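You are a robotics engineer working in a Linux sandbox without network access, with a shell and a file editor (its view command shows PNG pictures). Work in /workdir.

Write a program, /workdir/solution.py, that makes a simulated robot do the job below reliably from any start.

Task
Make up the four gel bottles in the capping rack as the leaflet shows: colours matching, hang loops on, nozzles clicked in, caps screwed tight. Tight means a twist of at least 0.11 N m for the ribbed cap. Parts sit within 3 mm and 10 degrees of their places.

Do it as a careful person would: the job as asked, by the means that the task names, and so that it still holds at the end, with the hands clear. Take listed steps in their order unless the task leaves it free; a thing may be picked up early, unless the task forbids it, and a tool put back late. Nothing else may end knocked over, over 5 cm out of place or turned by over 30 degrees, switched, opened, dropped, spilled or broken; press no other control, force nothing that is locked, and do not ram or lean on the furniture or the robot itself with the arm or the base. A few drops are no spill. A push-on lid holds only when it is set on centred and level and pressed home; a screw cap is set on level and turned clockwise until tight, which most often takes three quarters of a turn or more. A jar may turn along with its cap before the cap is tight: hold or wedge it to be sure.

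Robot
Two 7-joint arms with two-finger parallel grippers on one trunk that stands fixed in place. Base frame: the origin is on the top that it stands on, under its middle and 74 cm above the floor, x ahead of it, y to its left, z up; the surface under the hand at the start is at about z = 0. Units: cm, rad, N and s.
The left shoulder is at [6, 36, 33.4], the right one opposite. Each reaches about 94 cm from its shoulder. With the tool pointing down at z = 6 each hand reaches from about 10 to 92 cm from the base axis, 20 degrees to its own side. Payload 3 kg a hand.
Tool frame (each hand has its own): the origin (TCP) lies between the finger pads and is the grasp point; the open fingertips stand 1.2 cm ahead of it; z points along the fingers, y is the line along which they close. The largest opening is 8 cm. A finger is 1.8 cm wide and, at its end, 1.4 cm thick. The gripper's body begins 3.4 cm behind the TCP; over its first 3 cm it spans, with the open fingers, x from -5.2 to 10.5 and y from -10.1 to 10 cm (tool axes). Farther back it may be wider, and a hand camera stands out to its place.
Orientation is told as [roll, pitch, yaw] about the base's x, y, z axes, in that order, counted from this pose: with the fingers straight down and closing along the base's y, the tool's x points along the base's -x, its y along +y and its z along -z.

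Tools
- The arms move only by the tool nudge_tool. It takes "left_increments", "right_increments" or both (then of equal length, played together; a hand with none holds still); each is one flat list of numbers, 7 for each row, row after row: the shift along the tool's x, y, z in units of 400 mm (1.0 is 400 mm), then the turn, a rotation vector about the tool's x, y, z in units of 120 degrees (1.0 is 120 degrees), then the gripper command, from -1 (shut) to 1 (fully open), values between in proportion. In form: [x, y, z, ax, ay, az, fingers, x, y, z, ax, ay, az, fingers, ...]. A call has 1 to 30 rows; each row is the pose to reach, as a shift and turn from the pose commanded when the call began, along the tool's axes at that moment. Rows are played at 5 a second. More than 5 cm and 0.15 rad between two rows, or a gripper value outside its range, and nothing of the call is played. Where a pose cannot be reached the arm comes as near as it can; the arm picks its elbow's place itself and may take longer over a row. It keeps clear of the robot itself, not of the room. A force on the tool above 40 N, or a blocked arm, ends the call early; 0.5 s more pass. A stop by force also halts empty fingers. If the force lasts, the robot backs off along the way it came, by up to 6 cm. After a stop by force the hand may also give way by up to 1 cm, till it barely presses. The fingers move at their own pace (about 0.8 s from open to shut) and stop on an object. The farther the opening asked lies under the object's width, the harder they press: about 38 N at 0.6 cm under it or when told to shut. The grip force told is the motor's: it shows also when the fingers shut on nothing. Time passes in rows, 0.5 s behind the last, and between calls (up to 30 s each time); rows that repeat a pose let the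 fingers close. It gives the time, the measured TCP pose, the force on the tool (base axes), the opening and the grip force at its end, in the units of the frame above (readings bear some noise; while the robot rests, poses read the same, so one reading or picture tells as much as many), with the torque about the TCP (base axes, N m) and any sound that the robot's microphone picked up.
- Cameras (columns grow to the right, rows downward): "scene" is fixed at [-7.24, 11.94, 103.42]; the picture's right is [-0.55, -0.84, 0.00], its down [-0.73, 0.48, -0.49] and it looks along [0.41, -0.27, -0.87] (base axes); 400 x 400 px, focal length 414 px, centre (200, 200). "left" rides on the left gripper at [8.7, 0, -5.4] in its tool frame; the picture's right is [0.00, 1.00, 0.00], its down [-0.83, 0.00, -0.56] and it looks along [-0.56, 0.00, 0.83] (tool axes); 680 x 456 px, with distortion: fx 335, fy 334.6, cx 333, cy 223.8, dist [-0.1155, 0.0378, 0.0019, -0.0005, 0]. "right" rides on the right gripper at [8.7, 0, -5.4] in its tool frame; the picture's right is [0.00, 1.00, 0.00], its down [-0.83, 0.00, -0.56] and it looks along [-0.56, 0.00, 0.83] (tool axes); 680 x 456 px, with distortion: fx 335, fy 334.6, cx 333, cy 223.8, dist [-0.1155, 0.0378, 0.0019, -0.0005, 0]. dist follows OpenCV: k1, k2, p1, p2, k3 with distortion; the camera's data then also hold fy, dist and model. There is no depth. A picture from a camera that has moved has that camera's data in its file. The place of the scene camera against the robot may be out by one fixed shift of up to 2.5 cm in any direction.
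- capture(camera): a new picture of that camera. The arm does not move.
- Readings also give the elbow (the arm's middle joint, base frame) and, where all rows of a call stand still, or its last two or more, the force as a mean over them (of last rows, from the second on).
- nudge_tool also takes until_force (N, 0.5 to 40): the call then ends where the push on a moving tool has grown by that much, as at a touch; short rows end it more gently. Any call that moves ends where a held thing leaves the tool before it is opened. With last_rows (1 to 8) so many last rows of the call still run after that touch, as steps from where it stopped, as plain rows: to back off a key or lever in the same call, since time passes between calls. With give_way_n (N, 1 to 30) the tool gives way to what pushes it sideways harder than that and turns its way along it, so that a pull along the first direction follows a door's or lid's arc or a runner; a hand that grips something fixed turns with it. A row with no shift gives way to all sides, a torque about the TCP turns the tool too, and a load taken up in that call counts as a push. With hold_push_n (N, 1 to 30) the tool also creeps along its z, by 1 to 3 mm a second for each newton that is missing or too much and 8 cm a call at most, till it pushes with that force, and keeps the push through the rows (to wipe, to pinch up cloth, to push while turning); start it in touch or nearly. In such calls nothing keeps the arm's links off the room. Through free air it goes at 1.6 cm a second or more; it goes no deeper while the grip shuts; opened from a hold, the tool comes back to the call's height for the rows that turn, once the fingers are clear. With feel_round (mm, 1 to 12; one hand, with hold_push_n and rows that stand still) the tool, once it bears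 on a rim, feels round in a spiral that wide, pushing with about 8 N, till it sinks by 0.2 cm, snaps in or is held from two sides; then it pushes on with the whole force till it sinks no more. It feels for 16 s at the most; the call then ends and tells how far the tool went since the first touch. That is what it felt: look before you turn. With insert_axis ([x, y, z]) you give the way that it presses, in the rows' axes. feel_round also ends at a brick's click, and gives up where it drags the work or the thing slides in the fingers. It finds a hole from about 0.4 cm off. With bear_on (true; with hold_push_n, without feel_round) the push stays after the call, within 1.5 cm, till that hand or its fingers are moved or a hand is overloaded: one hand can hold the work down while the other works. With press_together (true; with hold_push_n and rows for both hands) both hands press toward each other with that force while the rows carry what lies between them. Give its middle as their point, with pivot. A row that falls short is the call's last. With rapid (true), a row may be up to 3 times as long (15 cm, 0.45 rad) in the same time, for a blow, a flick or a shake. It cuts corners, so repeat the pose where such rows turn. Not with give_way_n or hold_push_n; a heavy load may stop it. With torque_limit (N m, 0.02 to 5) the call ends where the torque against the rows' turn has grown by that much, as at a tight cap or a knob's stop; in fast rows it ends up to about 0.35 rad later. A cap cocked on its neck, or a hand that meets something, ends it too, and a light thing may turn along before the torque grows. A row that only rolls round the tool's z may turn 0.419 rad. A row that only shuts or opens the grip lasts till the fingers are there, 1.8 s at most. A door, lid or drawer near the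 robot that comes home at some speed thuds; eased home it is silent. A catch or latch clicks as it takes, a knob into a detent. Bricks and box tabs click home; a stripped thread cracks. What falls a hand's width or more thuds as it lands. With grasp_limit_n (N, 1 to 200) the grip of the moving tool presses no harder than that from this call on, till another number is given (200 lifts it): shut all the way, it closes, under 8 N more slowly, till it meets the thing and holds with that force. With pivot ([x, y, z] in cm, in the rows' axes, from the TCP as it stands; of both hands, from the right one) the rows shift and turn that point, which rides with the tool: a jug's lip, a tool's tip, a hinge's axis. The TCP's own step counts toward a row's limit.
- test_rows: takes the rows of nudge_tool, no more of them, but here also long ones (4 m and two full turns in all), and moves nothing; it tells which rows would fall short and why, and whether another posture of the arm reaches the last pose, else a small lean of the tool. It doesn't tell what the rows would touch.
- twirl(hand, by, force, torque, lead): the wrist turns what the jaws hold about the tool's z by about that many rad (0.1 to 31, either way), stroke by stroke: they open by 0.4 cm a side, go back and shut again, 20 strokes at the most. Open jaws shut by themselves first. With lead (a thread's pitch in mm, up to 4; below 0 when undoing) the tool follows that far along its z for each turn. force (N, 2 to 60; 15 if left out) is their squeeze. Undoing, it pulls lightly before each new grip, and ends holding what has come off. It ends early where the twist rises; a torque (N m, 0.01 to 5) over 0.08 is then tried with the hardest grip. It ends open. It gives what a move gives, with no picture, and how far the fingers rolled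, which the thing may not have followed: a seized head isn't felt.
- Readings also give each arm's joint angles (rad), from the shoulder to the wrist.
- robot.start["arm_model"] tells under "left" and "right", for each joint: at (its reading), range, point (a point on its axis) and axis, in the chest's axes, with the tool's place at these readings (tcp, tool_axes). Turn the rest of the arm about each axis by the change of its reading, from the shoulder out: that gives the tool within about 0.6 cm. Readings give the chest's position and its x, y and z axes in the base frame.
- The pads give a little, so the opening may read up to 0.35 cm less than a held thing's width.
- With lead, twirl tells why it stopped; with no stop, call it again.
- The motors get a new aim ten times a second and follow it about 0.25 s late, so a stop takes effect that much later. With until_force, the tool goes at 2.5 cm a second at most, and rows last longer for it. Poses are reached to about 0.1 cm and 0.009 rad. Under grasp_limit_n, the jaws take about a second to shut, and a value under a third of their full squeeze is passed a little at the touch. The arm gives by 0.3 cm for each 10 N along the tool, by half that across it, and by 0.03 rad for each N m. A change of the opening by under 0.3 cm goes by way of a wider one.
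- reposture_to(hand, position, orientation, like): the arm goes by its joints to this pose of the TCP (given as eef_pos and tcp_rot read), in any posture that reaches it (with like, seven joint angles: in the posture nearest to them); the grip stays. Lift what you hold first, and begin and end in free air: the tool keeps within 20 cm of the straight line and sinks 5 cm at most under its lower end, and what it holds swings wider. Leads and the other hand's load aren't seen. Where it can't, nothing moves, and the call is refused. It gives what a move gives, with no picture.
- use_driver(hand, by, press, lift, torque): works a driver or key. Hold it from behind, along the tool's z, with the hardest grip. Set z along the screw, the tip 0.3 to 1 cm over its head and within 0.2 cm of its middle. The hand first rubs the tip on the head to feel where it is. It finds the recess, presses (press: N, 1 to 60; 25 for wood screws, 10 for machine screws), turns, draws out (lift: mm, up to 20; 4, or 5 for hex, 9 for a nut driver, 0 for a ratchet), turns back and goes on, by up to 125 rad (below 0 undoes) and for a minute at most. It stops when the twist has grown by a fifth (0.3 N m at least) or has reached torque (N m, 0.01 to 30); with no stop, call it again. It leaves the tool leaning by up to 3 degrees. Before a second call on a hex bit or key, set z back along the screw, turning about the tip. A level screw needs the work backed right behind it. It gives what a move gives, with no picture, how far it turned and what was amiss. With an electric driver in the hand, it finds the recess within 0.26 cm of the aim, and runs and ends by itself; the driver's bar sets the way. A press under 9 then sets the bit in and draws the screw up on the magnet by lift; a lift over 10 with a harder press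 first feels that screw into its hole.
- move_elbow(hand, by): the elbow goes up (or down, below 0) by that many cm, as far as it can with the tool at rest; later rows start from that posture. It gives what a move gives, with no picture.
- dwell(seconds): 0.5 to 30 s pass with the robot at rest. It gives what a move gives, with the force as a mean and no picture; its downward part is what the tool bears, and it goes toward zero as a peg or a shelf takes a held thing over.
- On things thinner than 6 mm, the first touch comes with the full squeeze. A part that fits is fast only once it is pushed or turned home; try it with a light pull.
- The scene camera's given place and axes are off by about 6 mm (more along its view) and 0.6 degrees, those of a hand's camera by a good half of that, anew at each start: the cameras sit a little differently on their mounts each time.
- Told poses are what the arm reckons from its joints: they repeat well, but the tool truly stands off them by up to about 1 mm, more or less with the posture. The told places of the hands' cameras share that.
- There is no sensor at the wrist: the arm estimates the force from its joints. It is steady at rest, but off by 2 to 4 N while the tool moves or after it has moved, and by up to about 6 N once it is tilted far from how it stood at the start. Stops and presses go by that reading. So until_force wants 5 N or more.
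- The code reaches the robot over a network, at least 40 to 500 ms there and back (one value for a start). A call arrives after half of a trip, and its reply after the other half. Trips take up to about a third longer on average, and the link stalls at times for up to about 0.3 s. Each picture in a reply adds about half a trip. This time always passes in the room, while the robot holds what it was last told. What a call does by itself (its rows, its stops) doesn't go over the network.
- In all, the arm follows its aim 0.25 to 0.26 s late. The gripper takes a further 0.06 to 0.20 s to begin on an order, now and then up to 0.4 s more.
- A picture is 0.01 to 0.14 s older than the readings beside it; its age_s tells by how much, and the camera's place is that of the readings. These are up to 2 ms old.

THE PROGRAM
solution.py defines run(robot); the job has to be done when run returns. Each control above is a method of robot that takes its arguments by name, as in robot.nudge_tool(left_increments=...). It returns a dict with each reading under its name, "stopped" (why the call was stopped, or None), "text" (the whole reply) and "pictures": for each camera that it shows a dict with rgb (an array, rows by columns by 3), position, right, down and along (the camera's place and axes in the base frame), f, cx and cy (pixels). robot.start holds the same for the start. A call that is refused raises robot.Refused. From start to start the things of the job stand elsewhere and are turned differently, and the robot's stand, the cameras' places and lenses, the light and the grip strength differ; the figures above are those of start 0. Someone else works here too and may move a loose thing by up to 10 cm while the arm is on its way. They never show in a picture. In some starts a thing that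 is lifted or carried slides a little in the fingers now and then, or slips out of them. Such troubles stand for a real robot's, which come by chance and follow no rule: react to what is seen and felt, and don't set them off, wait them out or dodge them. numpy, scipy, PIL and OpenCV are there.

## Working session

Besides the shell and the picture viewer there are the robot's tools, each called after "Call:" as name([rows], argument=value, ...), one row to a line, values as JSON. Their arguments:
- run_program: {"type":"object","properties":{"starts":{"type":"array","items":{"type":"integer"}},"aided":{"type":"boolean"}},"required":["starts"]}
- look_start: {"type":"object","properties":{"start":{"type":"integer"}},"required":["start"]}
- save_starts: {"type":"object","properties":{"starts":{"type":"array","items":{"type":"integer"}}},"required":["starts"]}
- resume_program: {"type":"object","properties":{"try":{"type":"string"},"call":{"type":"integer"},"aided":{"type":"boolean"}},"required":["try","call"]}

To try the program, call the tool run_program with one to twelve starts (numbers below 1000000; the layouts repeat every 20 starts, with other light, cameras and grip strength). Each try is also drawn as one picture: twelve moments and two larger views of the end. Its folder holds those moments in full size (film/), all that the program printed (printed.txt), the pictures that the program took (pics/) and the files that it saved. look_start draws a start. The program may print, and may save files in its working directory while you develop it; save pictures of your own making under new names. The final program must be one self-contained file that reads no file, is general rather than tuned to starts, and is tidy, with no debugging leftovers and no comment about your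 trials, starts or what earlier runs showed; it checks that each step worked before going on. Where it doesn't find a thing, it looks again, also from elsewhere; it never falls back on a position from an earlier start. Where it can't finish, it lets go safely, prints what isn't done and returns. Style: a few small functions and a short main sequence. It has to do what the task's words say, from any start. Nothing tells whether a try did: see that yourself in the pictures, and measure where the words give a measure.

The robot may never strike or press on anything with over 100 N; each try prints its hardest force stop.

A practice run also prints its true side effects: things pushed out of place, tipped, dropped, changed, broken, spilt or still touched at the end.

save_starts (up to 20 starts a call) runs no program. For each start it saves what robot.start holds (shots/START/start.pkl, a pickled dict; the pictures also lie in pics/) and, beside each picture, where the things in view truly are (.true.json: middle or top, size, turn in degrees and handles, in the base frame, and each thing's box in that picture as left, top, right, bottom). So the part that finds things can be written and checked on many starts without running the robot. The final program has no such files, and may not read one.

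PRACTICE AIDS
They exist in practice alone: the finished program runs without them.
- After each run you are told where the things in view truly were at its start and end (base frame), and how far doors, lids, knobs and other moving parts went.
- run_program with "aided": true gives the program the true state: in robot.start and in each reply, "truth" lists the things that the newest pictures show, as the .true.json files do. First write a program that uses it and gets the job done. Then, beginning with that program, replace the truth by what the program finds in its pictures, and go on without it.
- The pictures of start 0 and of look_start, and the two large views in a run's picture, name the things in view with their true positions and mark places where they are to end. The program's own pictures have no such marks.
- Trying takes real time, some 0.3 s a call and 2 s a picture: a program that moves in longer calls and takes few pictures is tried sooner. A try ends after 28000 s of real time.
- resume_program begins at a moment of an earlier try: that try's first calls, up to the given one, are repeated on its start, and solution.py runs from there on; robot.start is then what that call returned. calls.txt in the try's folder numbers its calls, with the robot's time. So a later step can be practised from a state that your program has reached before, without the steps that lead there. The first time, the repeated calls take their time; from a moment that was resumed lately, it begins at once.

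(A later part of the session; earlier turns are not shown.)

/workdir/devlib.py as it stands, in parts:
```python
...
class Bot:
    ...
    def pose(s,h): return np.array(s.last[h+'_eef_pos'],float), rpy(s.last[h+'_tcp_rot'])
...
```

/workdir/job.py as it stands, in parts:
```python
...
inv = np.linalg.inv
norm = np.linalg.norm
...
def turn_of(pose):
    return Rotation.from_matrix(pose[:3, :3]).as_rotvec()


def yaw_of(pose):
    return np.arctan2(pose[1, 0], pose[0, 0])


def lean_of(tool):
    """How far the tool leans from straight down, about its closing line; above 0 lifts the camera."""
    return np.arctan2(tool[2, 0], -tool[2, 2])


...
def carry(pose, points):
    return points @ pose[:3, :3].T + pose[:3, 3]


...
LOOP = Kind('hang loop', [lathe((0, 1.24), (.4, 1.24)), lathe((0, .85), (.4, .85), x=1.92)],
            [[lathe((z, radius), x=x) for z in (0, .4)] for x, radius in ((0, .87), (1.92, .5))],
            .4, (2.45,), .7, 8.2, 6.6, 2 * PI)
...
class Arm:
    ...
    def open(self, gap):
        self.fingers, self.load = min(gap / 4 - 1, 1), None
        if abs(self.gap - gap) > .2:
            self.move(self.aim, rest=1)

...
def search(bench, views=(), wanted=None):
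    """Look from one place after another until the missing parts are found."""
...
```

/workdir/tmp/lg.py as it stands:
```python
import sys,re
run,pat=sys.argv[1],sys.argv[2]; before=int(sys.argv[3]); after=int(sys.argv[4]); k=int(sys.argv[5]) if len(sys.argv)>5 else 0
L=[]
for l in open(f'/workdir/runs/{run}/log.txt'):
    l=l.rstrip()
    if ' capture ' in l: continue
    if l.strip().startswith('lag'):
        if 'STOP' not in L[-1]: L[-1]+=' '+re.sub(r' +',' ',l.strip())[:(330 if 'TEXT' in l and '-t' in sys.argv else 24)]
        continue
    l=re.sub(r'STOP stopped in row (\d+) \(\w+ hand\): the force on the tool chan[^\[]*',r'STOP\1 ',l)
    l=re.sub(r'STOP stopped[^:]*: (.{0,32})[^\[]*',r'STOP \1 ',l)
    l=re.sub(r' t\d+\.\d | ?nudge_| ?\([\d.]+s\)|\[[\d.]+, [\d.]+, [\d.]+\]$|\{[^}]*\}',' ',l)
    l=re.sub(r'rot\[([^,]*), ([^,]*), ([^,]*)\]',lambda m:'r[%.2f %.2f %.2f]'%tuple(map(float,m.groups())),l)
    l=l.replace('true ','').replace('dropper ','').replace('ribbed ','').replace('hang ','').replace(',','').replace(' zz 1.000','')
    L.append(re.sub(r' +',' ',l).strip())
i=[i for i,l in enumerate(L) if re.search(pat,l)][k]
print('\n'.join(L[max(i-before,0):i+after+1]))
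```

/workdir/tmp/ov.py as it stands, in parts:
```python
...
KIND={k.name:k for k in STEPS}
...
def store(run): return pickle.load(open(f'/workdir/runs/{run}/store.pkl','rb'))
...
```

View /workdir/start0/pics/000_scene.png

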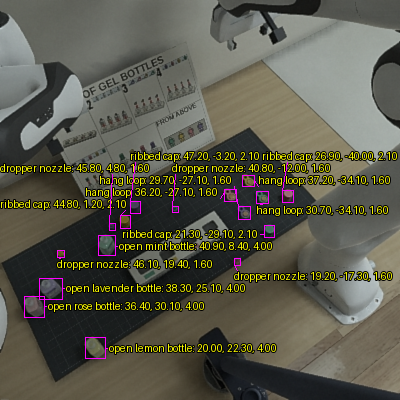

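```bash
cd /workdir; python3 tmp/lg.py 024_start19 "pink bottle needs" 62 3 | cut -c1-170
```

```text
#84 l [26.03 45.89 12.03] r[-0.00 0.60 0.59] F[3.5 2.0 -0.8] gap 4.82 lag [0.01 0.02 0.03]
#85 l [26.0 45.86 9.67] r[-0.00 0.60 0.59] F[1.1 0.2 1.7] gap 4.82 lag [-0.02 -0.01 -0.03]
sight : pink bottle True
#87 l [26.02 45.88 5.51] r[-0.00 0.60 0.59] F[1.9 0.4 0.9] gap 4.82 lag [-0. 0.01 -0.02]
#88 l [26.03 45.88 5.51] r[0.00 0.60 0.59] F[2.0 0.8 1.2] gap 3.61 lag [ 0.01 0.01 -0.02]
#89 l [25.96 45.82 16.91] r[-0.00 0.60 0.59] F[2.3 2.3 -2.1] gap 3.58 lag [-0.06 -0.05 0. ]
#90 repost l [25.41 5.13 16.91] r[0.00 0.60 -0.01] F[2.6 1.4 -0.6] gap 3.58
fit_rack : [25.31 8.43 3.28] yaw -0.1 d[-0.07 -0.03 0.08] share 0.88
#92 l [25.3 5.13 9.08] r[0.00 0.60 -0.01] F[3.3 1.1 1.4] gap 3.58 lag [-0.02 -0. -0.03]
#93 l [25.29 5.11 8.51] r[0.00 0.60 -0.01] F[1.3 0.9 6.4] gap 3.58 lag [-0.03 -0.02 0.15]
#94 l [25.35 5.08 8.45] r[0.00 0.60 -0.01] F[2.3 0.0 0.1] gap 3.58 STOP3
try_home : pink bottle False at [25.31 5.13 1.48] yaw 89.9 | open rose bottle [25.2 5.1 6.5] yaw 90.0
#95 l [25.33 5.15 8.86] r[0.00 0.60 -0.01] F[2.3 -0.3 -2.6] gap 3.58 lag [0.01 0.02 0.05]
#96 l [25.45 5.1 9.13] r[0.00 0.60 -0.01] F[0.8 0.5 -2.0] gap 3.58 lag [-0.01 -0.03 0.02]
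#97 l [25.45 5.11 8.43] r[0.00 0.60 -0.01] F[1.7 0.1 3.4] gap 3.58 lag [-0.01 -0.02 0.07]
#98 l [25.5 5.11 8.39] r[0.00 0.60 -0.01] F[2.4 0.1 0.7] gap 3.58 STOP3
try_home : pink bottle False at [25.45 5.13 1.48] yaw 89.9 | open rose bottle [25.3 5.1 6.5] yaw 90.0
#99 l [25.46 5.13 8.82] r[0.00 0.60 -0.01] F[2.6 0.9 -1.0] gap 3.58 lag [ 0. -0. 0.01]
#100 l [25.21 5.12 9.11] r[0.00 0.60 -0.01] F[2.9 1.5 -0.9] gap 3.58 lag [ 0.03 -0.02 0. ]
#101 l [25.2 5.13 8.42] r[0.00 0.60 -0.01] F[2.3 2.1 2.9] gap 3.58 lag [ 0.02 -0.01 0.06]
#102 l [25.25 5.12 8.4] r[0.00 0.60 -0.01] F[2.4 1.8 1.4] gap 3.58 STOP3
try_home : pink bottle False at [25.17 5.14 1.48] yaw 89.9 | open rose bottle [25.0 5.1 6.5] yaw 90.0
#103 l [25.15 5.11 8.84] r[0.00 0.60 -0.01] F[2.2 0.7 -2.1] gap 3.58 lag [-0.03 -0.03 0.03]
#104 l [25.33 5.29 9.14] r[0.00 0.60 -0.01] F[1.2 0.8 -1.2] gap 3.58 lag [0.01 0.02 0.03]
#105 l [25.32 5.27 8.4] r[0.00 0.60 -0.01] F[2.0 0.7 1.8] gap 3.58 lag [-0. -0. 0.04]
#106 l [25.36 5.23 8.37] r[0.00 0.60 -0.01] F[0.3 0.1 1.2] gap 3.58 STOP3
try_home : pink bottle False at [25.31 5.27 1.48] yaw 89.9 | open rose bottle [25.1 5.2 6.4] yaw 90.0
#107 l [25.27 5.29 8.86] r[0.00 0.60 -0.01] F[1.7 -0.3 -0.9] gap 3.58 lag [-0.05 0.02 0.05]
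#108 l [25.3 4.97 9.13] r[0.00 0.60 -0.01] F[1.7 1.8 -1.1] gap 3.58 lag [-0.02 -0.02 0.02]
#109 l [25.29 4.97 8.39] r[0.00 0.60 -0.01] F[2.6 0.6 1.4] gap 3.58 lag [-0.03 -0.02 0.03]
#110 l [25.32 4.96 8.36] r[0.00 0.60 -0.01] F[3.3 1.0 1.8] gap 3.58 STOP2
try_home : pink bottle False at [25.31 4.99 1.48] yaw 89.9 | open rose bottle [25.0 5.0 6.4] yaw 90.0
#111 l [25.3 5.0 8.79] r[0.00 0.60 -0.01] F[3.7 1.0 -1.3] gap 3.58 lag [-0.02 0.01 -0.02]
#112 l [25.59 5.13 9.08] r[0.00 0.60 -0.01] F[2.3 1.0 -0.1] gap 3.58 lag [-0.01 -0. -0.03]
#113 l [25.57 5.11 8.37] r[0.00 0.60 -0.01] F[2.4 1.6 0.8] gap 3.58 lag [-0.03 -0.02 0.01]
#114 l [25.59 5.11 8.29] r[0.00 0.60 -0.01] F[3.2 0.2 1.3] gap 3.58 STOP2
try_home : pink bottle False at [25.59 5.13 1.48] yaw 89.9 | open rose bottle [25.3 5.1 6.4] yaw 90.0
#115 l [25.59 5.11 8.78] r[0.00 0.60 -0.01] F[2.3 0.7 -1.0] gap 3.58 lag [-0.01 -0.02 -0.03]
#116 l [25.04 5.11 9.14] r[0.00 0.60 -0.01] F[2.6 1.5 -1.6] gap 3.58 lag [ 0. -0.03 0.03]
#117 l [25.06 5.1 8.43] r[0.00 0.60 -0.01] F[1.7 -0.4 2.2] gap 3.58 lag [ 0.02 -0.04 0.07]
#118 l [25.08 5.12 8.42] r[0.00 0.60 -0.01] F[3.3 0.4 1.0] gap 3.58 STOP3
try_home : pink bottle False at [25.03 5.14 1.48] yaw 89.9 | open rose bottle [24.8 5.1 6.5] yaw 90.0
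#119 l [25.0 5.14 8.7] r[0.00 0.60 -0.01] F[2.3 -0.1 -1.3] gap 3.58 lag [-0.04 0. -0.11]
#120 l [25.42 5.29 9.07] r[0.00 0.60 -0.01] F[1.5 1.4 -1.6] gap 3.58 lag [-0.04 0.02 -0.04]
#121 l [25.42 5.27 8.39] r[0.00 0.60 -0.01] F[3.2 2.0 1.7] gap 3.58 lag [-0.04 -0. 0.03]
#122 l [25.47 5.2 8.3] r[0.00 0.60 -0.01] F[3.0 1.7 0.8] gap 3.58 STOP3
try_home : pink bottle False at [25.45 5.27 1.48] yaw 89.9 | open rose bottle [25.1 5.2 6.4] yaw 90.0
#123 l [25.41 5.31 8.79] r[0.00 0.60 -0.01] F[1.7 1.3 -2.3] gap 3.58 lag [-0.05 0.04 -0.02]
#124 l [25.2 5.01 9.09] r[0.00 0.60 -0.01] F[2.6 1.3 -2.8] gap 3.58 lag [ 0.02 0.01 -0.02]
#125 l [25.15 4.98 8.37] r[0.00 0.60 -0.01] F[1.8 0.4 1.9] gap 3.58 lag [-0.03 -0.02 0.01]
#126 l [25.18 4.97 8.36] r[0.00 0.60 -0.01] F[2.5 0.9 1.8] gap 3.58 STOP2
try_home : pink bottle False at [25.17 5. 1.48] yaw 89.9 | open rose bottle [24.9 5.0 6.5] yaw 90.0
#127 l [25.15 4.98 8.79] r[0.00 0.60 -0.01] F[1.8 1.4 0.1] gap 3.58 lag [-0.03 -0.02 -0.02]
#128 l [25.42 4.99 9.13] r[0.00 0.60 -0.01] F[1.5 1.4 -0.5] gap 3.58 lag [-0.04 -0. 0.02]
#129 l [25.39 5.0 8.38] r[0.00 0.60 -0.01] F[1.8 0.9 1.3] gap 3.58 lag [-0.07 0.01 0.02]
#130 l [25.43 4.98 8.32] r[0.00 0.60 -0.01] F[3.2 0.9 2.2] gap 3.58 STOP2
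try_home : pink bottle False at [25.45 4.99 1.48] yaw 89.9 | open rose bottle [25.1 5.0 6.4] yaw 90.0
#131 l [25.4 5.0 8.8] r[0.00 0.60 -0.01] F[2.8 1.0 0.5] gap 3.58 lag [-0.06 0.01 -0.01]
#132 l [25.17 5.26 9.07] r[0.00 0.60 -0.01] F[1.9 0.7 -1.1] gap 3.58 lag [-0.01 -0.02 -0.04]
#133 l [25.14 5.27 8.39] r[0.00 0.60 -0.01] F[2.3 1.2 -0.5] gap 3.58 lag [-0.04 -0.01 0.03]
#134 l [25.18 5.24 8.38] r[0.00 0.60 -0.01] F[2.6 2.1 -0.4] gap 3.58 STOP2
try_home : pink bottle False at [25.17 5.28 1.48] yaw 89.9 | open rose bottle [24.9 5.2 6.5] yaw 90.0
The pink bottle needs another try: the pink bottle does not go home
#135 l [25.13 5.25 16.89] r[0.00 0.60 -0.01] F[2.7 1.2 -1.6] gap 3.58 lag [-0.05 -0.03 -0.02]
#136 repost l [42.97 -0.51 16.89] r[0.00 0.60 -1.57] F[-0.8 0.8 0.9] gap 3.58
#137 l [43.02 -0.52 7.0] r[0.00 0.60 -1.57] F[0.0 0.4 1.2] gap 3.58 lag [ 0.02 -0.01 -0.01]
```

```bash
cd /workdir; python3 tmp/lg.py 024_start19 "yellow nozzle needs" 6 12 | cut -c1-170; echo; python3 tmp/lg.py 024_start9 "yellow hang loop needs" 16 3 | cut -c1-190
```

```text
#339 r [22.52 41.35 5.0] r[0.00 0.45 -0.26] F[1.4 1.2 -1.6] gap 2.65 lag [0. 0.04 0.1 ]
sight : yellow nozzle True
#341 r [22.51 41.29 2.68] r[-0.00 0.45 -0.26] F[1.5 0.6 1.8] gap 2.65 lag [-0.01 -0.02 -0.01]
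#342 r [22.51 41.29 2.69] r[-0.00 0.45 -0.26] F[1.6 0.1 2.1] gap 1.34 lag [-0.01 -0.02 -0. ]
#343 r [22.54 41.29 14.1] r[-0.00 0.45 -0.26] F[1.7 1.7 -0.4] gap 1.34 lag [ 0.02 -0.02 0.01]
#344 reposture_to REFUSED it found no way there; nothing moved
The yellow nozzle needs another try: the right arm refused a move: it found no way there; nothing moved
#345 repost r [42.98 -0.56 14.13] r[0.00 0.45 -0.26] F[1.8 -0.1 1.0] gap 1.34
#346 r [43.03 -0.5 4.19] r[0.00 0.45 -0.26] F[2.0 0.3 0.3] gap 1.34 lag [ 0.03 -0. 0. ]
#347 r [42.98 -0.5 2.71] r[0.00 0.45 -0.26] F[1.0 0.8 0.0] gap 1.34 STOP8
#348 r [42.98 -0.5 2.7] r[0.00 0.45 -0.26] F[0.1 0.6 -0.1] gap 2.65 lag [-0.02 -0. -0.01]
#349 r [43.0 -0.56 14.0] r[0.00 0.44 -0.26] F[-0.3 -0.9 -2.4] gap 2.65 lag [-0. -0.06 0. ]
choose : === yellow nozzle right cost 1.0 lean 0 homing True tilt 0.00
#351 repost r [48.04 -0.49 12.5] r[0.00 0.00 0.00] F[0.1 2.0 -0.9] gap 2.65
refine : nozzle [43.03 -0.51 0.6 ] yaw -0.0 share 0.73 | nozzle [43.0 -0.5 1.6] yaw 153.0
#353 r [43.03 -0.47 11.95] r[0.00 0.00 0.00] F[0.1 0.3 -0.1] gap 2.65 lag [ 0. 0.04 -0.05]
#354 r [43.08 -0.48 4.9] r[0.00 0.00 0.00] F[1.2 1.5 -1.0] gap 2.65 lag [0.05 0.03 0. ]
sight : yellow nozzle True
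#356 r [43.02 -0.58 2.51] r[0.00 0.00 0.00] F[-0.9 1.0 1.4] gap 2.65 lag [-0.01 -0.07 -0.04]
Traceback (most recent call last):
  File "/workdir/tmp/lg.py", line 16, in <module>
    i=[i for i,l in enumerate(L) if re.search(pat,l)][k]
      ~~~~~~~~~~~~~~~~~~~~~~~~~~~~~~~~~~~~~~~~~~~~~~~^^^
IndexError: list index out of range
```

```bash
cd /workdir; python3 tmp/lg.py 024_start19 "sight : pink bottle True" 6 0 | cut -c1-190; python3 tmp/lg.py 024_start19 "pink bottle needs" 0 22 | cut -c1-170 | tail -18; echo; python3 tmp/lg.py 024_start9 "yellow loop needs" 16 3 | cut -c1-190
```

```text
#80 repost r [31.93 -35.04 53.0] r[0.00 0.00 1.57] F[-1.9 1.1 -1.0] gap 3.81
#81 l [31.97 35.05 53.0] r[0.00 0.00 -1.57] F[0.9 1.2 -0.3] gap 4.82 lag [-0.03 0.05 0. ]
#82 repost l [29.58 47.96 12.47] r[-0.00 0.60 0.53] F[4.1 0.7 2.0] gap 4.82
refine : bottle [26.02 45.87 0.6 ] yaw 123.9 share 0.70 | open rose bottle [26.1 45.8 4.0] yaw 125.0
#84 l [26.03 45.89 12.03] r[-0.00 0.60 0.59] F[3.5 2.0 -0.8] gap 4.82 lag [0.01 0.02 0.03]
#85 l [26.0 45.86 9.67] r[-0.00 0.60 0.59] F[1.1 0.2 1.7] gap 4.82 lag [-0.02 -0.01 -0.03]
sight : pink bottle True
#139 l [43.02 -0.55 6.09] r[0.00 0.60 -1.57] F[-0.8 0.0 1.8] gap 4.79 lag [ 0.02 -0.04 -0.01]
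#140 l [42.97 -0.52 13.94] r[0.00 0.60 -1.57] F[1.8 0.2 1.9] gap 4.79 lag [-0.03 -0.01 -0.06]
choose : === pink bottle right cost 1.0 lean 0 homing True tilt 0.00
#142 repost l [44.03 31.06 32.05] r[-0.00 0.00 0.01] F[2.2 0.5 0.6] gap 4.79
#143 repost l [32.01 35.0 53.05] r[0.00 0.00 -1.57] F[2.6 1.7 -1.2] gap 4.79
#144 repost r [43.95 -31.0 32.01] r[0.00 -0.00 -0.00] F[-1.4 1.2 -2.0] gap 3.81
#145 repost r [48.61 -0.49 12.47] r[0.00 -0.00 0.00] F[-0.9 1.1 -1.1] gap 3.81
spot : pink bottle [43.01 0.57 0.6 ] yaw 4.0
spot : purple loop [42.35 10.69 0.6 ] yaw -90.0
refine : bottle [42.94 0.57 0.6 ] yaw 0.9 share 0.68 | open rose bottle [43.0 0.5 4.0] yaw 0.0
#147 r [42.88 0.56 11.96] r[0.00 -0.00 0.01] F[1.1 1.0 -1.1] gap 3.81 lag [-0.06 -0.01 -0.04]
#148 r [42.92 0.58 9.71] r[0.00 -0.00 0.01] F[1.7 1.0 0.4] gap 3.81 lag [-0.02 0.01 0.01]
spot : purple loop [43.84 10.87 0.6 ] yaw -119.0
sight : pink bottle True
#150 r [42.87 0.59 5.34] r[0.00 -0.00 0.01] F[-1.1 1.1 1.0] gap 3.81 lag [-0.07 0.02 -0.06]
#151 r [42.88 0.59 5.35] r[0.00 -0.00 0.01] F[0.0 1.2 0.4] gap 2.6 lag [-0.06 0.02 -0.05]
#152 r [42.88 0.54 16.77] r[0.00 0.00 0.01] F[0.3 0.2 -0.9] gap 2.6 lag [-0.06 -0.03 0.02]
#153 repost r [25.39 5.1 16.76] r[0.01 0.00 1.57] F[0.9 -1.7 -0.4] gap 2.6

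#251 l [30.01 -3.3 8.23] r[-0.00 -0.03 2.81] F[-0.3 1.1 -0.7] gap 2.38 lag [-0.02 -0.01 0.03]
#252 l [30.18 -3.41 7.96] r[-0.00 -0.03 2.81] F[-2.0 1.0 -0.1] gap 2.38 lag [-0.03 -0.04 0.01]
#253 l [30.27 -3.43 7.89] r[-0.00 -0.03 2.81] F[-2.7 1.3 0.2] gap 2.38 STOP3
try_home : yellow loop False at [30.16 -3.39 6.58] yaw 4.0 | loop [31.2 -3.3 7.6] yaw 6.0
#254 l [30.21 -3.35 9.47] r[-0.00 -0.03 2.81] F[-1.2 1.4 -1.5] gap 2.38 lag [ 0. 0.02 -0.02]
#255 l [31.12 -3.72 9.83] r[0.00 -0.52 2.81] F[-3.5 1.6 -1.0] gap 2.38 lag [-0.04 -0.01 0.04]
fit_held : loop d [-0.08 -0.12 0.18] rot [0. 0. 3.] share 0.59 pose [30.81 -3.77 9.42] yaw 12.9 zz 0.864 | loop [31.8 -3.6 9.2] yaw 9.0
#257 l [31.22 -3.63 8.7] r[0.05 -0.50 2.71] F[-0.7 1.6 2.7] gap 2.38 lag [ 0.01 -0.01 0.02]
#258 l [30.58 -3.41 8.69] r[0.05 -0.50 2.71] F[-0.3 1.4 1.9] gap 2.38 lag [-0.01 -0. 0.01]
#259 l [30.31 -3.3 8.2] r[-0.00 0.00 2.71] F[0.3 0.6 1.5] gap 2.38 lag [-0.01 0.01 -0.02]
#260 l [30.5 -3.37 8.15] r[-0.00 0.00 2.71] F[-2.0 1.6 6.0] gap 2.38 lag [-0.01 0.01 0.18]
#261 l [30.45 -3.44 7.98] r[-0.00 0.00 2.71] F[-1.3 1.3 1.9] gap 2.34 STOP3
try_home : yellow loop False at [30.42 -3.5 6.58] yaw 4.0 | loop [31.4 -3.3 7.5] yaw 4.0
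#262 l [30.53 -3.37 9.47] r[-0.00 0.00 2.71] F[0.3 -0.3 -1.9] gap 2.34 lag [ 0.02 0.01 -0.04]
#263 l [30.95 -3.74 9.79] r[-0.01 -0.50 2.71] F[-1.3 2.2 0.2] gap 2.34 lag [-0.05 0.02 -0.02]
fit_held : loop d [-0.11 -0.07 0.2 ] rot [ 7. 13. 3.] share 0.71 pose [30.62 -3.71 9.41] yaw 12.9 zz 0.724 | loop [31.5 -3.6 9.1] yaw 11.0
The yellow loop needs another try: the yellow loop has tipped in the fingers
#265 l [30.99 -3.77 12.41] r[-0.00 -0.50 2.71] F[-2.3 2.5 -0.4] gap 2.34 lag [-0.01 -0.01 -0.08]
#266 repost l [41.94 -0.34 12.5] r[-0.01 0.26 -2.87] F[-1.3 -1.5 -1.1] gap 2.34
#267 l [41.91 -0.37 2.54] r[-0.00 0.26 -2.87] F[-0.5 0.3 -0.2] gap 2.34 lag [-0.03 0.03 -0.05]
```

```bash
cd /workdir; cat > tmp/slips.py <<'EOF'
import glob,re,sys,pickle
for f in sorted(glob.glob('/workdir/runs/'+(sys.argv[1] if len(sys.argv)>1 else '')+'*/log.txt')):
    L=open(f).read().split('\n'); last=''
    for i,l in enumerate(L):
        m=re.search(r'=== (\w+ \w+( loop)?)',l)
        if m: last=m.group(1)
        if 'STOP' in l and 'left the' in l:
            prev=[x for x in L[:i] if re.search(r'#\d+ t',x)][-1]
            g=lambda x:re.search(r'#(\d+) t([\d.]+) (\w+) \w (\[[^\]]*\])',x).groups()
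            print(f.split('/')[-2],last,g(prev),'->',g(l))
EOF
python3 tmp/slips.py; cat runs/024_start4/calls.txt | tail -3 | cut -c1-200
```

```text
020_start8 yellow nozzle ('332', '567.6', 'nudge_', '[25.6, 22.51, 2.56]') -> ('334', '570.7', 'nudge_', '[25.59, 22.52, 13.96]')
020_start8 yellow nozzle ('348', '595.8', 'nudge_', '[25.53, 22.41, 2.48]') -> ('350', '598.7', 'nudge_', '[25.55, 22.37, 13.94]')
023_start4 yellow bottle ('53', '80.5', 'nudge_', '[22.1, -2.28, 5.52]') -> ('55', '82.6', 'nudge_', '[22.05, -2.21, 16.99]')
023_start4 pink hang loop ('130', '184.1', 'nudge_', '[35.39, -27.0, 13.0]') -> ('131', '184.9', 'repost', '[35.39, -27.03, 13.02]')
024_start18 purple nozzle ('238', '420.1', 'nudge_', '[35.52, 24.0, 13.96]') -> ('239', '424.3', 'repost', '[29.29, 2.11, 15.26]')
024_start4 pink cap ('287', '400.7', 'nudge_', '[41.98, 2.98, 14.48]') -> ('288', '401.9', 'repost', '[41.74, 2.77, 14.54]')
024_start8 green bottle ('55', '111.1', 'nudge_', '[47.86, -5.65, 5.39]') -> ('56', '113.4', 'nudge_', '[47.77, -5.71, 16.8]')
024_start8 yellow nozzle ('224', '396.6', 'nudge_', '[25.66, 22.48, 2.53]') -> ('225', '398.9', 'nudge_', '[25.58, 22.44, 13.97]')
024_start8 green nozzle ('256', '453.6', 'nudge_', '[34.21, 26.92, 13.96]') -> ('257', '457.8', 'repost', '[32.34, 10.15, 14.46]')
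024_start8 green nozzle ('339', '595.0', 'nudge_', '[30.44, 3.31, 13.6]') -> ('340', '601.3', 'repost', '[42.21, 2.29, 13.58]')
379 523.7 s capture
380 526.3 s reposture_to
381 529.3 s reposture_to
```

```bash
cd /workdir; python3 tmp/lg.py 024_start2 "purple nozzle needs" 8 12 | cut -c1-190; grep -n "passed its limit" runs/02[0-4]*/log.txt | cut -c1-120
```

```text
choose : === purple nozzle left cost 1.8 lean 9 homing True tilt 0.00
#228 repost l [47.81 6.59 12.49] r[0.00 0.15 -0.00] F[-0.5 -1.1 -0.5] gap 2.54
refine : nozzle [41.25 6.41 0.6 ] yaw 0.0 share 0.77 | nozzle [41.3 6.4 1.6] yaw 173.0
#230 l [41.21 6.37 12.04] r[0.00 0.14 -0.00] F[1.9 -0.8 1.4] gap 2.54 lag [-0.04 -0.04 0.04]
#231 l [41.29 6.41 4.85] r[0.00 0.15 -0.00] F[0.7 0.0 0.4] gap 2.54 lag [ 0.04 0. -0.05]
sight : purple nozzle True
#233 l [41.25 6.42 2.61] r[0.00 0.15 -0.00] F[-0.7 0.4 1.4] gap 2.54 lag [-0. 0.01 -0.02]
#234 l [41.28 6.43 2.74] r[0.00 0.15 -0.00] F[0.5 0.1 4.5] gap 1.32 STOP the force on the tool passed its
The purple nozzle needs another try: stopped in row 1 (left hand): the force on the tool passed its limit at 40 N (the readings are from after the stop); the commanded pose is now the measur
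#235 l [41.27 6.43 2.73] r[0.00 0.15 -0.00] F[0.7 0.1 1.1] gap 2.62 lag [-0.01 0. -0.01]
#236 l [41.3 6.49 13.87] r[0.00 0.15 -0.00] F[0.6 0.1 0.5] gap 2.62 lag [ 0.02 0.06 -0.13]
choose : === yellow nozzle right cost 2.8 lean -9 homing True tilt 0.00
#237 repost l [44.0 31.03 32.03] r[-0.00 0.00 0.00] F[-0.4 -0.1 0.9] gap 2.62
#238 repost l [32.03 35.02 53.01] r[0.00 0.00 -1.57] F[0.8 0.5 -0.2] gap 2.62
#239 r [31.98 -34.99 52.98] r[-0.00 -0.00 1.57] F[-0.2 1.2 -0.3] gap 2.65 lag [-0.02 0.01 -0.02]
#240 repost r [44.01 -31.01 31.93] r[-0.00 0.00 -0.00] F[0.6 0.5 0.5] gap 2.65
#241 repost r [20.62 25.0 12.45] r[0.00 -0.15 1.57] F[1.0 -0.2 0.3] gap 2.65
refine : nozzle [20.88 24.81 0.6 ] yaw -0.0 share 0.79 | nozzle [20.8 24.8 1.6] yaw -156.0
#243 r [20.95 24.78 12.03] r[0.00 -0.15 1.57] F[-0.3 1.0 0.5] gap 2.65 lag [ 0.07 -0.03 0.03]
#244 r [20.88 24.77 4.93] r[0.00 -0.15 1.57] F[0.7 0.7 0.1] gap 2.65 lag [ 0. -0.04 0.03]
sight : yellow nozzle True
runs/024_start11/log.txt:429:  #226 t419.7 nudge_ r [43.81, 1.2, 8.7] rot[0.003, 0.143, -0.784] F[0.3, -0.2, 5.0] gap 1.
runs/024_start11/log.txt:431:Giving up: stopped in row 4 (right hand): the force on the tool passed its limit at 44 N (t
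runs/024_start2/log.txt:452:  #234 t341.0 nudge_ l [41.28, 6.43, 2.74] rot[0.002, 0.148, -0.002] F[0.5, 0.1, 4.5] gap 1.
runs/024_start2/log.txt:454:The purple nozzle needs another try: stopped in row 1 (left hand): the force on the tool pas
```

```bash
cd /workdir; python3 tmp/lg.py 024_start11 "green nozzle needs" 17 6 | cut -c1-190
```

```text
#208 r [32.3 2.75 11.97] r[0.00 -0.30 3.14] F[1.6 -1.0 1.1] gap 2.54 lag [-0.02 -0.04 -0.03]
#209 r [32.32 2.75 4.88] r[0.00 -0.30 3.14] F[1.1 -0.3 1.1] gap 2.54 lag [-0. -0.04 -0.02]
sight : green nozzle True
#211 r [32.41 2.78 2.67] r[0.00 -0.30 3.14] F[1.7 -0.5 0.7] gap 2.54 lag [ 0.09 -0.01 -0. ]
#212 r [32.3 2.84 2.7] r[0.00 -0.30 3.14] F[2.1 -0.2 -0.4] gap 1.34 lag [-0.02 0.05 0.03]
#213 r [32.31 2.76 14.17] r[0.00 -0.30 3.14] F[1.4 -0.1 -0.5] gap 1.34 lag [-0.01 -0.03 0.07]
#214 repost r [25.34 8.27 14.05] r[0.00 -0.30 3.14] F[0.8 -0.3 -0.3] gap 1.34
fit_rack : [25.46 -1.58 3.21] yaw -0.1 d[0.04 0.03 0.01] share 0.86
#216 r [25.47 8.27 11.27] r[-0.00 -0.30 3.14] F[0.6 0.1 1.3] gap 1.34 lag [ 0.02 -0.05 -0.03]
fit_held : nozzle d [-0.26 0.02 0.08] rot [ 0. 10. -0.] share 0.70 pose [25.23 8.29 9.25] yaw -0.0 zz 0.984 | nozzle [25.4 8.3 10.2] yaw 50.0
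#218 r [25.27 8.29 10.47] r[0.00 -0.12 3.14] F[2.0 0.3 0.2] gap 1.34 lag [-0.08 -0.01 -0.01]
#219 r [25.36 8.31 9.96] r[0.00 -0.12 3.14] F[2.3 1.2 0.1] gap 1.34 STOP7
#220 r [25.36 8.39 9.85] r[0.00 -0.12 3.14] F[0.6 -0.2 -1.1] gap 1.34 STOP8
try_home : green nozzle False at [25.47 8.32 7.61] yaw -0.1 | nozzle [25.6 8.4 8.8] yaw 50.0
#221 r [25.39 8.28 10.96] r[0.00 -0.12 3.14] F[1.1 1.0 -0.6] gap 1.34 lag [ 0.04 -0.02 0.03]
#222 r [25.27 8.32 11.23] r[0.00 -0.12 3.14] F[1.4 0.9 -0.3] gap 1.34 lag [ 0.06 0.02 -0. ]
fit_held : nozzle d [-0.61 -0.03 0.16] rot [ 0. 25. 0.] share 0.44 pose [25.02 8.29 9.22] yaw -0.2 zz 0.966 | nozzle [25.5 8.3 10.2] yaw 50.0
The green nozzle needs another try: the green nozzle has tipped in the fingers
#224 r [25.25 8.3 14.03] r[0.00 -0.12 3.14] F[0.4 0.3 -1.0] gap 1.34 lag [ 0.04 -0. 0.03]
#225 repost r [43.47 1.03 13.96] r[-0.00 0.14 -0.79] F[0.1 0.1 -0.8] gap 1.34
#226 r [43.81 1.2 8.7] r[0.00 0.14 -0.78] F[0.3 -0.2 5.0] gap 1.36 STOP the force on the tool passed its ['heard: snap']
Giving up: stopped in row 4 (right hand): the force on the tool passed its limit at 44 N (the readings are from after the stop); the commanded pose is now the measured one
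#227 repost r [43.98 -31.0 32.04] r[0.00 0.00 -0.00] F[1.2 0.8 0.2] gap 1.36
#228 repost r [32.0 -35.0 53.02] r[0.00 -0.00 1.57] F[1.8 0.7 0.4] gap 1.36
```

```bash
cd /workdir/tmp; cat > tilt.py <<'EOF'
from ov import *
import glob
for run in sorted(glob.glob('/workdir/runs/02[234]*')):
    run=run.split('/')[-1]
    try: S=store(run)
    except Exception: continue
    for name,n,d in S:
        if name=='fit_held' and d['view']['truth']:
            k=KIND[d['kind']]; pose=d['pose']; mid=carry(pose,k.middle)
            ts=[t for t in d['view']['truth'] if 'centre' in t and k.name.split()[-1] in t['name']]
            if not ts: continue
            t=min(ts,key=lambda t:norm(np.array(t['centre'])-mid)); e=np.array(t['centre'])-mid
            et=np.degrees(np.arccos(pose[2,2])); ey=(t['yaw']-np.degrees(yaw_of(pose)))*(k is LOOP)
            if abs(t['tilt']-et)>2.5 or abs(e).max()>.22 or abs(ey)>3:
                r=d['r'][0] if isinstance(d['r'],tuple) else d['r']; f=inv(pose)@r
                print(run[1:3],run[9:],n,k.name[-4:],'true d',e.round(1),'tilt %d/%d'%(t['tilt'],et),'yaw %d'%ey,'| fit',(carry(r,k.middle)-mid).round(1),np.degrees(turn_of(f)).round().astype(int))
EOF
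python3 tilt.py | cut -c1-130
```

```text
23 3 118 loop true d [0.  0.  0.1] tilt 3/0 yaw 1 | fit [-0.   0.   0.1] [-7  4  3]
23 4 42 ttle true d [-0.  -0.1 -0.4] tilt 0/0 yaw 0 | fit [-0.1  0.1  0.1] [-1  6  0]
23 4 129 loop true d [0.  0.  0.1] tilt 3/0 yaw 0 | fit [-0.   0.1  0.1] [ 1  3 -3]
23 4 210 loop true d [-0.1 -0.   0.6] tilt 26/0 yaw -2 | fit [-0.  -0.3  0.2] [-13   3  -5]
23 4 215 loop true d [ 0.1 -0.2  0.5] tilt 3/22 yaw -6 | fit [0.  0.  0.1] [  2   0 -10]
23 4 223 loop true d [ 0.1 -0.2  0.4] tilt 3/23 yaw -6 | fit [ 0.1  0.1 -0.1] [ 1 -1 -3]
23 4 231 loop true d [-0.  -0.1  0.1] tilt 50/22 yaw 6 | fit [ 0.3 -0.5 -1. ] [-20  -9 -19]
23 4 239 loop true d [-0.1 -0.1 -0. ] tilt 50/23 yaw 5 | fit [-0.1 -0.3  0.2] [ 14   8 -30]
23 4 247 loop true d [-0.  0.  0.] tilt 51/23 yaw 7 | fit [ 0.4 -0.4 -1.1] [-16 -11 -21]
23 4 255 loop true d [-0. -0. -0.] tilt 51/23 yaw 7 | fit [-0.  -0.1  0.1] [  1  10 -27]
23 4 263 loop true d [-0.  -0.1  0.1] tilt 52/23 yaw 7 | fit [ 0.1 -0.4 -0.5] [ -6  -7 -19]
23 4 267 loop true d [-0.  -0.1  0. ] tilt 51/23 yaw 7 | fit [-0.  -0.1  0.1] [ -7   9 -28]
23 4 275 loop true d [-0.1 -0.   0. ] tilt 51/22 yaw 7 | fit [ 0.3 -0.4 -1. ] [-25  -6 -22]
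23 4 283 loop true d [ 0. -0. -0.] tilt 52/22 yaw 8 | fit [-0.1 -0.3  0.1] [ 11   6 -18]
23 4 291 loop true d [-0.1  0.   0. ] tilt 52/22 yaw 8 | fit [ 0.  -0.1  0. ] [-15   8 -28]
23 4 314 loop true d [-0.   0.1  0.2] tilt 3/0 yaw 0 | fit [-0.   0.1  0.2] [-3  1  1]
23 8 120 loop true d [-0.   0.1  0.2] tilt 4/0 yaw 0 | fit [-0.   0.1  0.1] [ 8  3 -3]
23 8 141 loop true d [ 0.1 -0.   0.2] tilt 7/0 yaw -6 | fit [ 0.  -0.1 -0.1] [-11  -1   3]
23 8 146 loop true d [0.2 0.1 0.1] tilt 24/22 yaw -7 | fit [ 0.2 -0.2  0.4] [-13   2   5]
23 8 167 loop true d [-0.2 -0.  -0.4] tilt 25/22 yaw 0 | fit [-0.2 -0.1  0. ] [-13  14  24]
23 8 173 loop true d [-0.4 -0.  -0.5] tilt 43/23 yaw 0 | fit [-0.   0.2  0.1] [ 11   1 -14]
23 8 179 loop true d [-0.3  0.  -0.4] tilt 42/22 yaw 0 | fit [-0.  -0.   0.1] [ 0  2 -5]
23 8 187 loop true d [-0.3 -0.  -0.4] tilt 37/22 yaw 0 | fit [-0.   0.1  0. ] [ 10   0 -16]
23 8 195 loop true d [-0.2  0.  -0.2] tilt 28/22 yaw 1 | fit [-0.1  0.2 -0.2] [-9 10 -6]
23 8 201 loop true d [-0.1  0.  -0.2] tilt 28/23 yaw 0 | fit [-0.2  0.2 -0.2] [-7 12  6]
23 8 207 loop true d [-0.1 -0.  -0.2] tilt 28/22 yaw 0 | fit [-0.1  0.3 -0.1] [-4 12  3]
23 9 96 ttle true d [ 0.1  0.2 -0. ] tilt 0/0 yaw 0 | fit [0.1 0.  0.6] [-1  9  0]
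23 9 109 loop true d [0.1 0.1 0.1] tilt 2/0 yaw -3 | fit [0.  0.1 0.1] [ 7  3 -5]
23 9 114 loop true d [ 0.1 -0.   0.1] tilt 23/22 yaw -4 | fit [ 0.  -0.1 -0. ] [ 4  4 -8]
23 9 130 loop true d [0.1 0.  0.1] tilt 0/0 yaw -3 | fit [ 0.2 -0.3  0.1] [-5  7 14]
23 9 185 loop true d [0.2 0.1 0.1] tilt 35/22 yaw 10 | fit [ 0.1  0.1 -0.1] [-4 -3  0]
24 11 156 loop true d [ 0.1 -0.1  0.1] tilt 27/28 yaw -13 | fit [ 0.1 -0.1  0.2] [  1  -1 -13]
24 4 149 loop true d [ 0.2 -0.   0.1] tilt 30/28 yaw 10 | fit [0.1 0.  0.2] [1 1 9]
24 4 189 loop true d [ 0.1 -0.1  0.1] tilt 28/28 yaw -9 | fit [ 0.1 -0.2  0.2] [ 1 -2 -7]
24 8 124 loop true d [-0.  -0.1  0.2] tilt 30/28 yaw -10 | fit [ 0.  -0.1  0. ] [  0   0 -10]
24 8 242 zzle true d [-0.   0.1 -0.1] tilt 4/0 yaw 0 | fit [-0. -0. -0.] [0 0 0]
24 8 274 zzle true d [ 0.1  0.1 -0.3] tilt 137/0 yaw 0 | fit [-0.1 -0.  -0.4] [  7 -11   0]
24 8 280 zzle true d [ 0.2  0.1 -0.2] tilt 150/12 yaw 0 | fit [-0.1  0.  -0.5] [ 18 -30   0]
24 8 286 zzle true d [ 0.2  0.1 -0.1] tilt 150/13 yaw 0 | fit [-0.2  0.  -0.5] [ 19 -33   0]
24 8 307 zzle true d [0. 0. 0.] tilt 179/0 yaw 0 | fit [0.  0.  0.3] [0 0 0]
24 8 313 zzle true d [0.  0.  0.1] tilt 179/0 yaw 0 | fit [0.  0.  0.3] [0 0 0]
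24 8 319 zzle true d [-0.1  0.   0. ] tilt 179/0 yaw 0 | fit [-0.1  0.   0.3] [4 7 0]
24 8 338 zzle true d [-0.   0.   0.1] tilt 178/0 yaw 0 | fit [-0.1  0.   0.4] [ 0 -9  0]
24 9 137 loop true d [0.2 0.  0.2] tilt 29/28 yaw -6 | fit [ 0.1 -0.   0.3] [ 0  0 -5]
24 9 145 loop true d [ 0.2 -0.   0.1] tilt 29/28 yaw -6 | fit [ 0.1 -0.   0.3] [ 0  0 -5]
24 9 153 loop true d [0.2 0.  0.1] tilt 29/28 yaw -6 | fit [ 0.1 -0.   0.2] [ 0  0 -6]
24 9 161 loop true d [ 0.2 -0.   0.1] tilt 30/29 yaw -6 | fit [ 0.1 -0.   0.3] [ 0  0 -5]
24 9 169 loop true d [0.2 0.1 0.1] tilt 29/28 yaw -6 | fit [ 0.1 -0.   0.3] [ 0  0 -6]
24 9 177 loop true d [0.1 0.1 0.1] tilt 29/28 yaw -7 | fit [ 0.1 -0.   0.2] [ 0  1 -4]
24 9 220 loop true d [-0.   0.   0.2] tilt 28/28 yaw -2 | fit [0.1 0.  0.2] [ 0 -1 -1]
24 9 256 loop true d [ 0.2 -0.1  0.1] tilt 31/30 yaw 0 | fit [ 0.  -0.1  0.2] [0 0 3]
24 9 264 loop true d [ 0.1 -0.   0.1] tilt 44/28 yaw 6 | fit [-0.1 -0.   0. ] [ 7 13  3]
24 9 348 zzle true d [0.2 0.1 0. ] tilt 0/0 yaw 0 | fit [-0. -0. -0.] [0 0 0]/workdir/tmp/tilt.py:13: RuntimeWarning: invalid value encountered in arccos
  et=np.degrees(np.arccos(pose[2,2])); ey=(t['yaw']-np.degrees(yaw_of(pose)))*(k is LOOP)
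```

```bash
cd /workdir/tmp; cat > ly.py <<'EOF'
from ov import *
import glob
for run in sorted(glob.glob('/workdir/runs/'+sys.argv[1]+'*')):
    run=run.split('/')[-1]; S=store(run); first=True; out=''
    for i,(name,n,d) in enumerate(S):
        def tr(v,mid):
            ts=[t for t in v['truth'] if 'centre' in t and 'loop' in t['name']]
            return min(ts,key=lambda t:norm(np.array(t['centre'])-mid))
        if name=='refine' and 'loop' in d['kind']:
            t=tr(d['view'],d['r'][0][:3,3]); out=f"{run[9:]:>2} {n} refine {np.degrees(yaw_of(d['r'][0])):.0f}/{t['yaw']:.0f}"; first=True; tries=0; y0=t['yaw']; 
        if name=='fit_held' and 'loop' in d['kind'] and first:
            first=False; pose=d['pose']; t=tr(d['view'],pose[:3,3]); g=inv(pose)@d['view']['tool']
            off=(np.degrees(np.arctan2(-g[0,1],g[1,1]))+90)%180-90
            out+=f" off {off:.0f} lean {np.degrees(lean_of(g)):.0f} gap {d['view']['gap']} dyaw true {t['yaw']-np.degrees(yaw_of(pose)):.0f} fit {np.degrees(turn_of(inv(pose)@d['r'][0]))[2]:.0f}"
        if name=='try_home' and 'loop' in d['kind']: tries+=1
        if name=='check' and 'loop' in d['kind'] and d['homing']:
            t=tr(d['view'],d['pose'][:3,3]); print(out,'tries',tries,'end',t['centre'],t['yaw'],t['tilt'])
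EOF
python3 ly.py 024
```

```text
11 106 refine -0/0 off -8 lean -0 gap 2.34 dyaw true -1 fit -1 tries 1 end [26.2, -4.9, 6.8] 5.0 0
11 126 refine -0/0 off 0 lean 0 gap 2.3 dyaw true 1 fit -0 tries 1 end [26.1, 1.7, 6.8] 6.0 0
11 146 refine -0/0 off 26 lean -0 gap 2.29 dyaw true -13 fit -13 tries 1 end [26.1, -11.4, 6.8] 15.0 0
11 166 refine 0/0 off -0 lean 17 gap 2.32 dyaw true 0 fit -0 tries 1 end [26.2, 8.3, 6.8] 4.0 0
13 116 refine -0/0 off 17 lean 0 gap 2.38 dyaw true -1 fit 3 tries 1 end [31.2, -16.4, 6.8] 6.0 0
13 136 refine 0/0 off -0 lean -0 gap 2.3 dyaw true -0 fit -0 tries 1 end [31.1, 3.4, 6.8] 4.0 0
13 168 refine 0/0 off -0 lean 0 gap 2.3 dyaw true -0 fit -1 tries 1 end [31.2, -3.2, 6.8] 4.0 0
13 202 refine -0/0 off -9 lean 0 gap 2.37 dyaw true -1 fit -1 tries 1 end [31.1, -9.8, 6.8] 3.0 0
18 114 refine 0/0 off -9 lean 0 gap 2.36 dyaw true -0 fit 1 tries 1 end [26.2, 0.1, 6.8] 4.0 0
18 134 refine 0/0 off 0 lean 9 gap 2.32 dyaw true 0 fit 0 tries 1 end [26.2, 6.8, 6.8] 3.0 0
18 154 refine -0/0 off -26 lean 8 gap 2.36 dyaw true 1 fit 1 tries 1 end [26.1, 13.5, 6.8] 18.0 0
18 174 refine 0/0 off 26 lean 0 gap 2.38 dyaw true -0 fit 0 tries 1 end [26.2, -6.5, 6.8] 2.0 0
19 165 refine -0/0 off 0 lean 9 gap 2.32 dyaw true 3 fit 4 tries 1 end [26.2, 11.8, 6.8] 3.0 0
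19 218 refine -6/-6 off -0 lean -0 gap 2.3 dyaw true -0 fit -0 tries 1 end [26.1, -1.4, 6.8] 5.0 0
19 240 refine -0/0 off -9 lean 8 gap 2.35 dyaw true 1 fit 1 tries 1 end [26.1, 5.2, 6.8] 2.0 0
19 260 refine -0/0 off 0 lean 26 gap 2.32 dyaw true 0 fit 1 tries 1 end [26.1, 18.4, 6.8] 3.0 0
 2 112 refine 0/0 off -9 lean -0 gap 2.35 dyaw true -0 fit 1 tries 1 end [26.2, -4.9, 6.8] 4.0 0
 2 132 refine 0/0 off 26 lean 0 gap 2.35 dyaw true -1 fit 1 tries 1 end [26.1, -11.3, 6.8] 12.0 0
 2 152 refine 0/0 off -0 lean -0 gap 2.31 dyaw true -0 fit 1 tries 1 end [26.1, 1.7, 6.8] 4.0 0
 2 172 refine 0/0 off -0 lean 17 gap 2.31 dyaw true 1 fit 0 tries 1 end [26.2, 8.5, 6.8] 4.0 0
 4 96 refine -0/0 off 26 lean 0 gap 2.34 dyaw true 0 fit -1 tries 1 end [31.1, -16.3, 6.8] 13.0 0
 4 139 refine -4/4 off -26 lean 0 gap 2.31 dyaw true 10 fit 9 tries 1 end [31.2, -9.9, 6.8] 5.0 0
 4 159 refine -0/0 off -0 lean 0 gap 2.31 dyaw true 0 fit 1 tries 1 end [31.1, -3.2, 6.8] 6.0 0
 4 179 refine -0/0 off 26 lean -0 gap 2.31 dyaw true -10 fit -7 tries 1 end [31.1, 3.5, 6.8] 16.0 0
 8 114 refine -0/0 off -9 lean 0 gap 2.28 dyaw true -10 fit -10 tries 1 end [31.2, -9.8, 6.8] 6.0 0
 8 134 refine -0/0 off 26 lean 0 gap 2.36 dyaw true -0 fit -1 tries 1 end [31.1, -16.5, 6.8] 5.0 0
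 8 154 refine 0/0 off 0 lean 0 gap 2.28 dyaw true 0 fit -1 tries 1 end [31.2, 3.3, 6.8] 6.0 0
 8 174 refine 0/0 off 0 lean -0 gap 2.32 dyaw true 1 fit -1 tries 1 end [31.1, -3.3, 6.8] 5.0 0
 9 107 refine 0/0 off -0 lean -0 gap 2.31 dyaw true 1 fit 1 tries 1 end [31.2, -9.9, 6.8] 4.0 0
 9 190 refine -1/-1 off -0 lean 0 gap 2.31 dyaw true -2 fit -3 tries 1 end [31.2, -16.4, 6.8] 5.0 0
 9 210 refine 0/0 off -0 lean 0 gap 2.31 dyaw true -2 fit -1 tries 1 end [31.1, 3.3, 6.8] 5.0 0
 9 279 refine 44/44 off -0 lean 0 gap 2.31 dyaw true -1 fit 1 tries 1 end [31.2, -3.2, 6.8] 4.0 0
```

```bash
cd /workdir; python3 tmp/lg.py 024_start9 "=== purple hang" 0 42 | cut -c1-150
```

```text
Traceback (most recent call last):
  File "/workdir/tmp/lg.py", line 16, in <module>
    i=[i for i,l in enumerate(L) if re.search(pat,l)][k]
      ~~~~~~~~~~~~~~~~~~~~~~~~~~~~~~~~~~~~~~~~~~~~~~~^^^
IndexError: list index out of range
```

```bash
cd /workdir; python3 tmp/lg.py 024_start4 "pink hang loop needs" 10 0 | cut -c1-150;  python3 tmp/lg.py 024_start19 "purple hang loop needs" 14 0 | cut -c1-150; python3 tmp/lg.py 024_start9 "=== yellow hang" 12 10 | tail -3| cut -c1-150
```

```text
Traceback (most recent call last):
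  File "/workdir/tmp/lg.py", line 16, in <module>
    i=[i for i,l in enumerate(L) if re.search(pat,l)][k]
      ~~~~~~~~~~~~~~~~~~~~~~~~~~~~~~~~~~~~~~~~~~~~~~~^^^
IndexError: list index out of range
Traceback (most recent call last):
  File "/workdir/tmp/lg.py", line 16, in <module>
    i=[i for i,l in enumerate(L) if re.search(pat,l)][k]
      ~~~~~~~~~~~~~~~~~~~~~~~~~~~~~~~~~~~~~~~~~~~~~~~^^^
IndexError: list index out of range
Traceback (most recent call last):
  File "/workdir/tmp/lg.py", line 16, in <module>
    i=[i for i,l in enumerate(L) if re.search(pat,l)][k]
      ~~~~~~~~~~~~~~~~~~~~~~~~~~~~~~~~~~~~~~~~~~~~~~~^^^
IndexError: list index out of range
```

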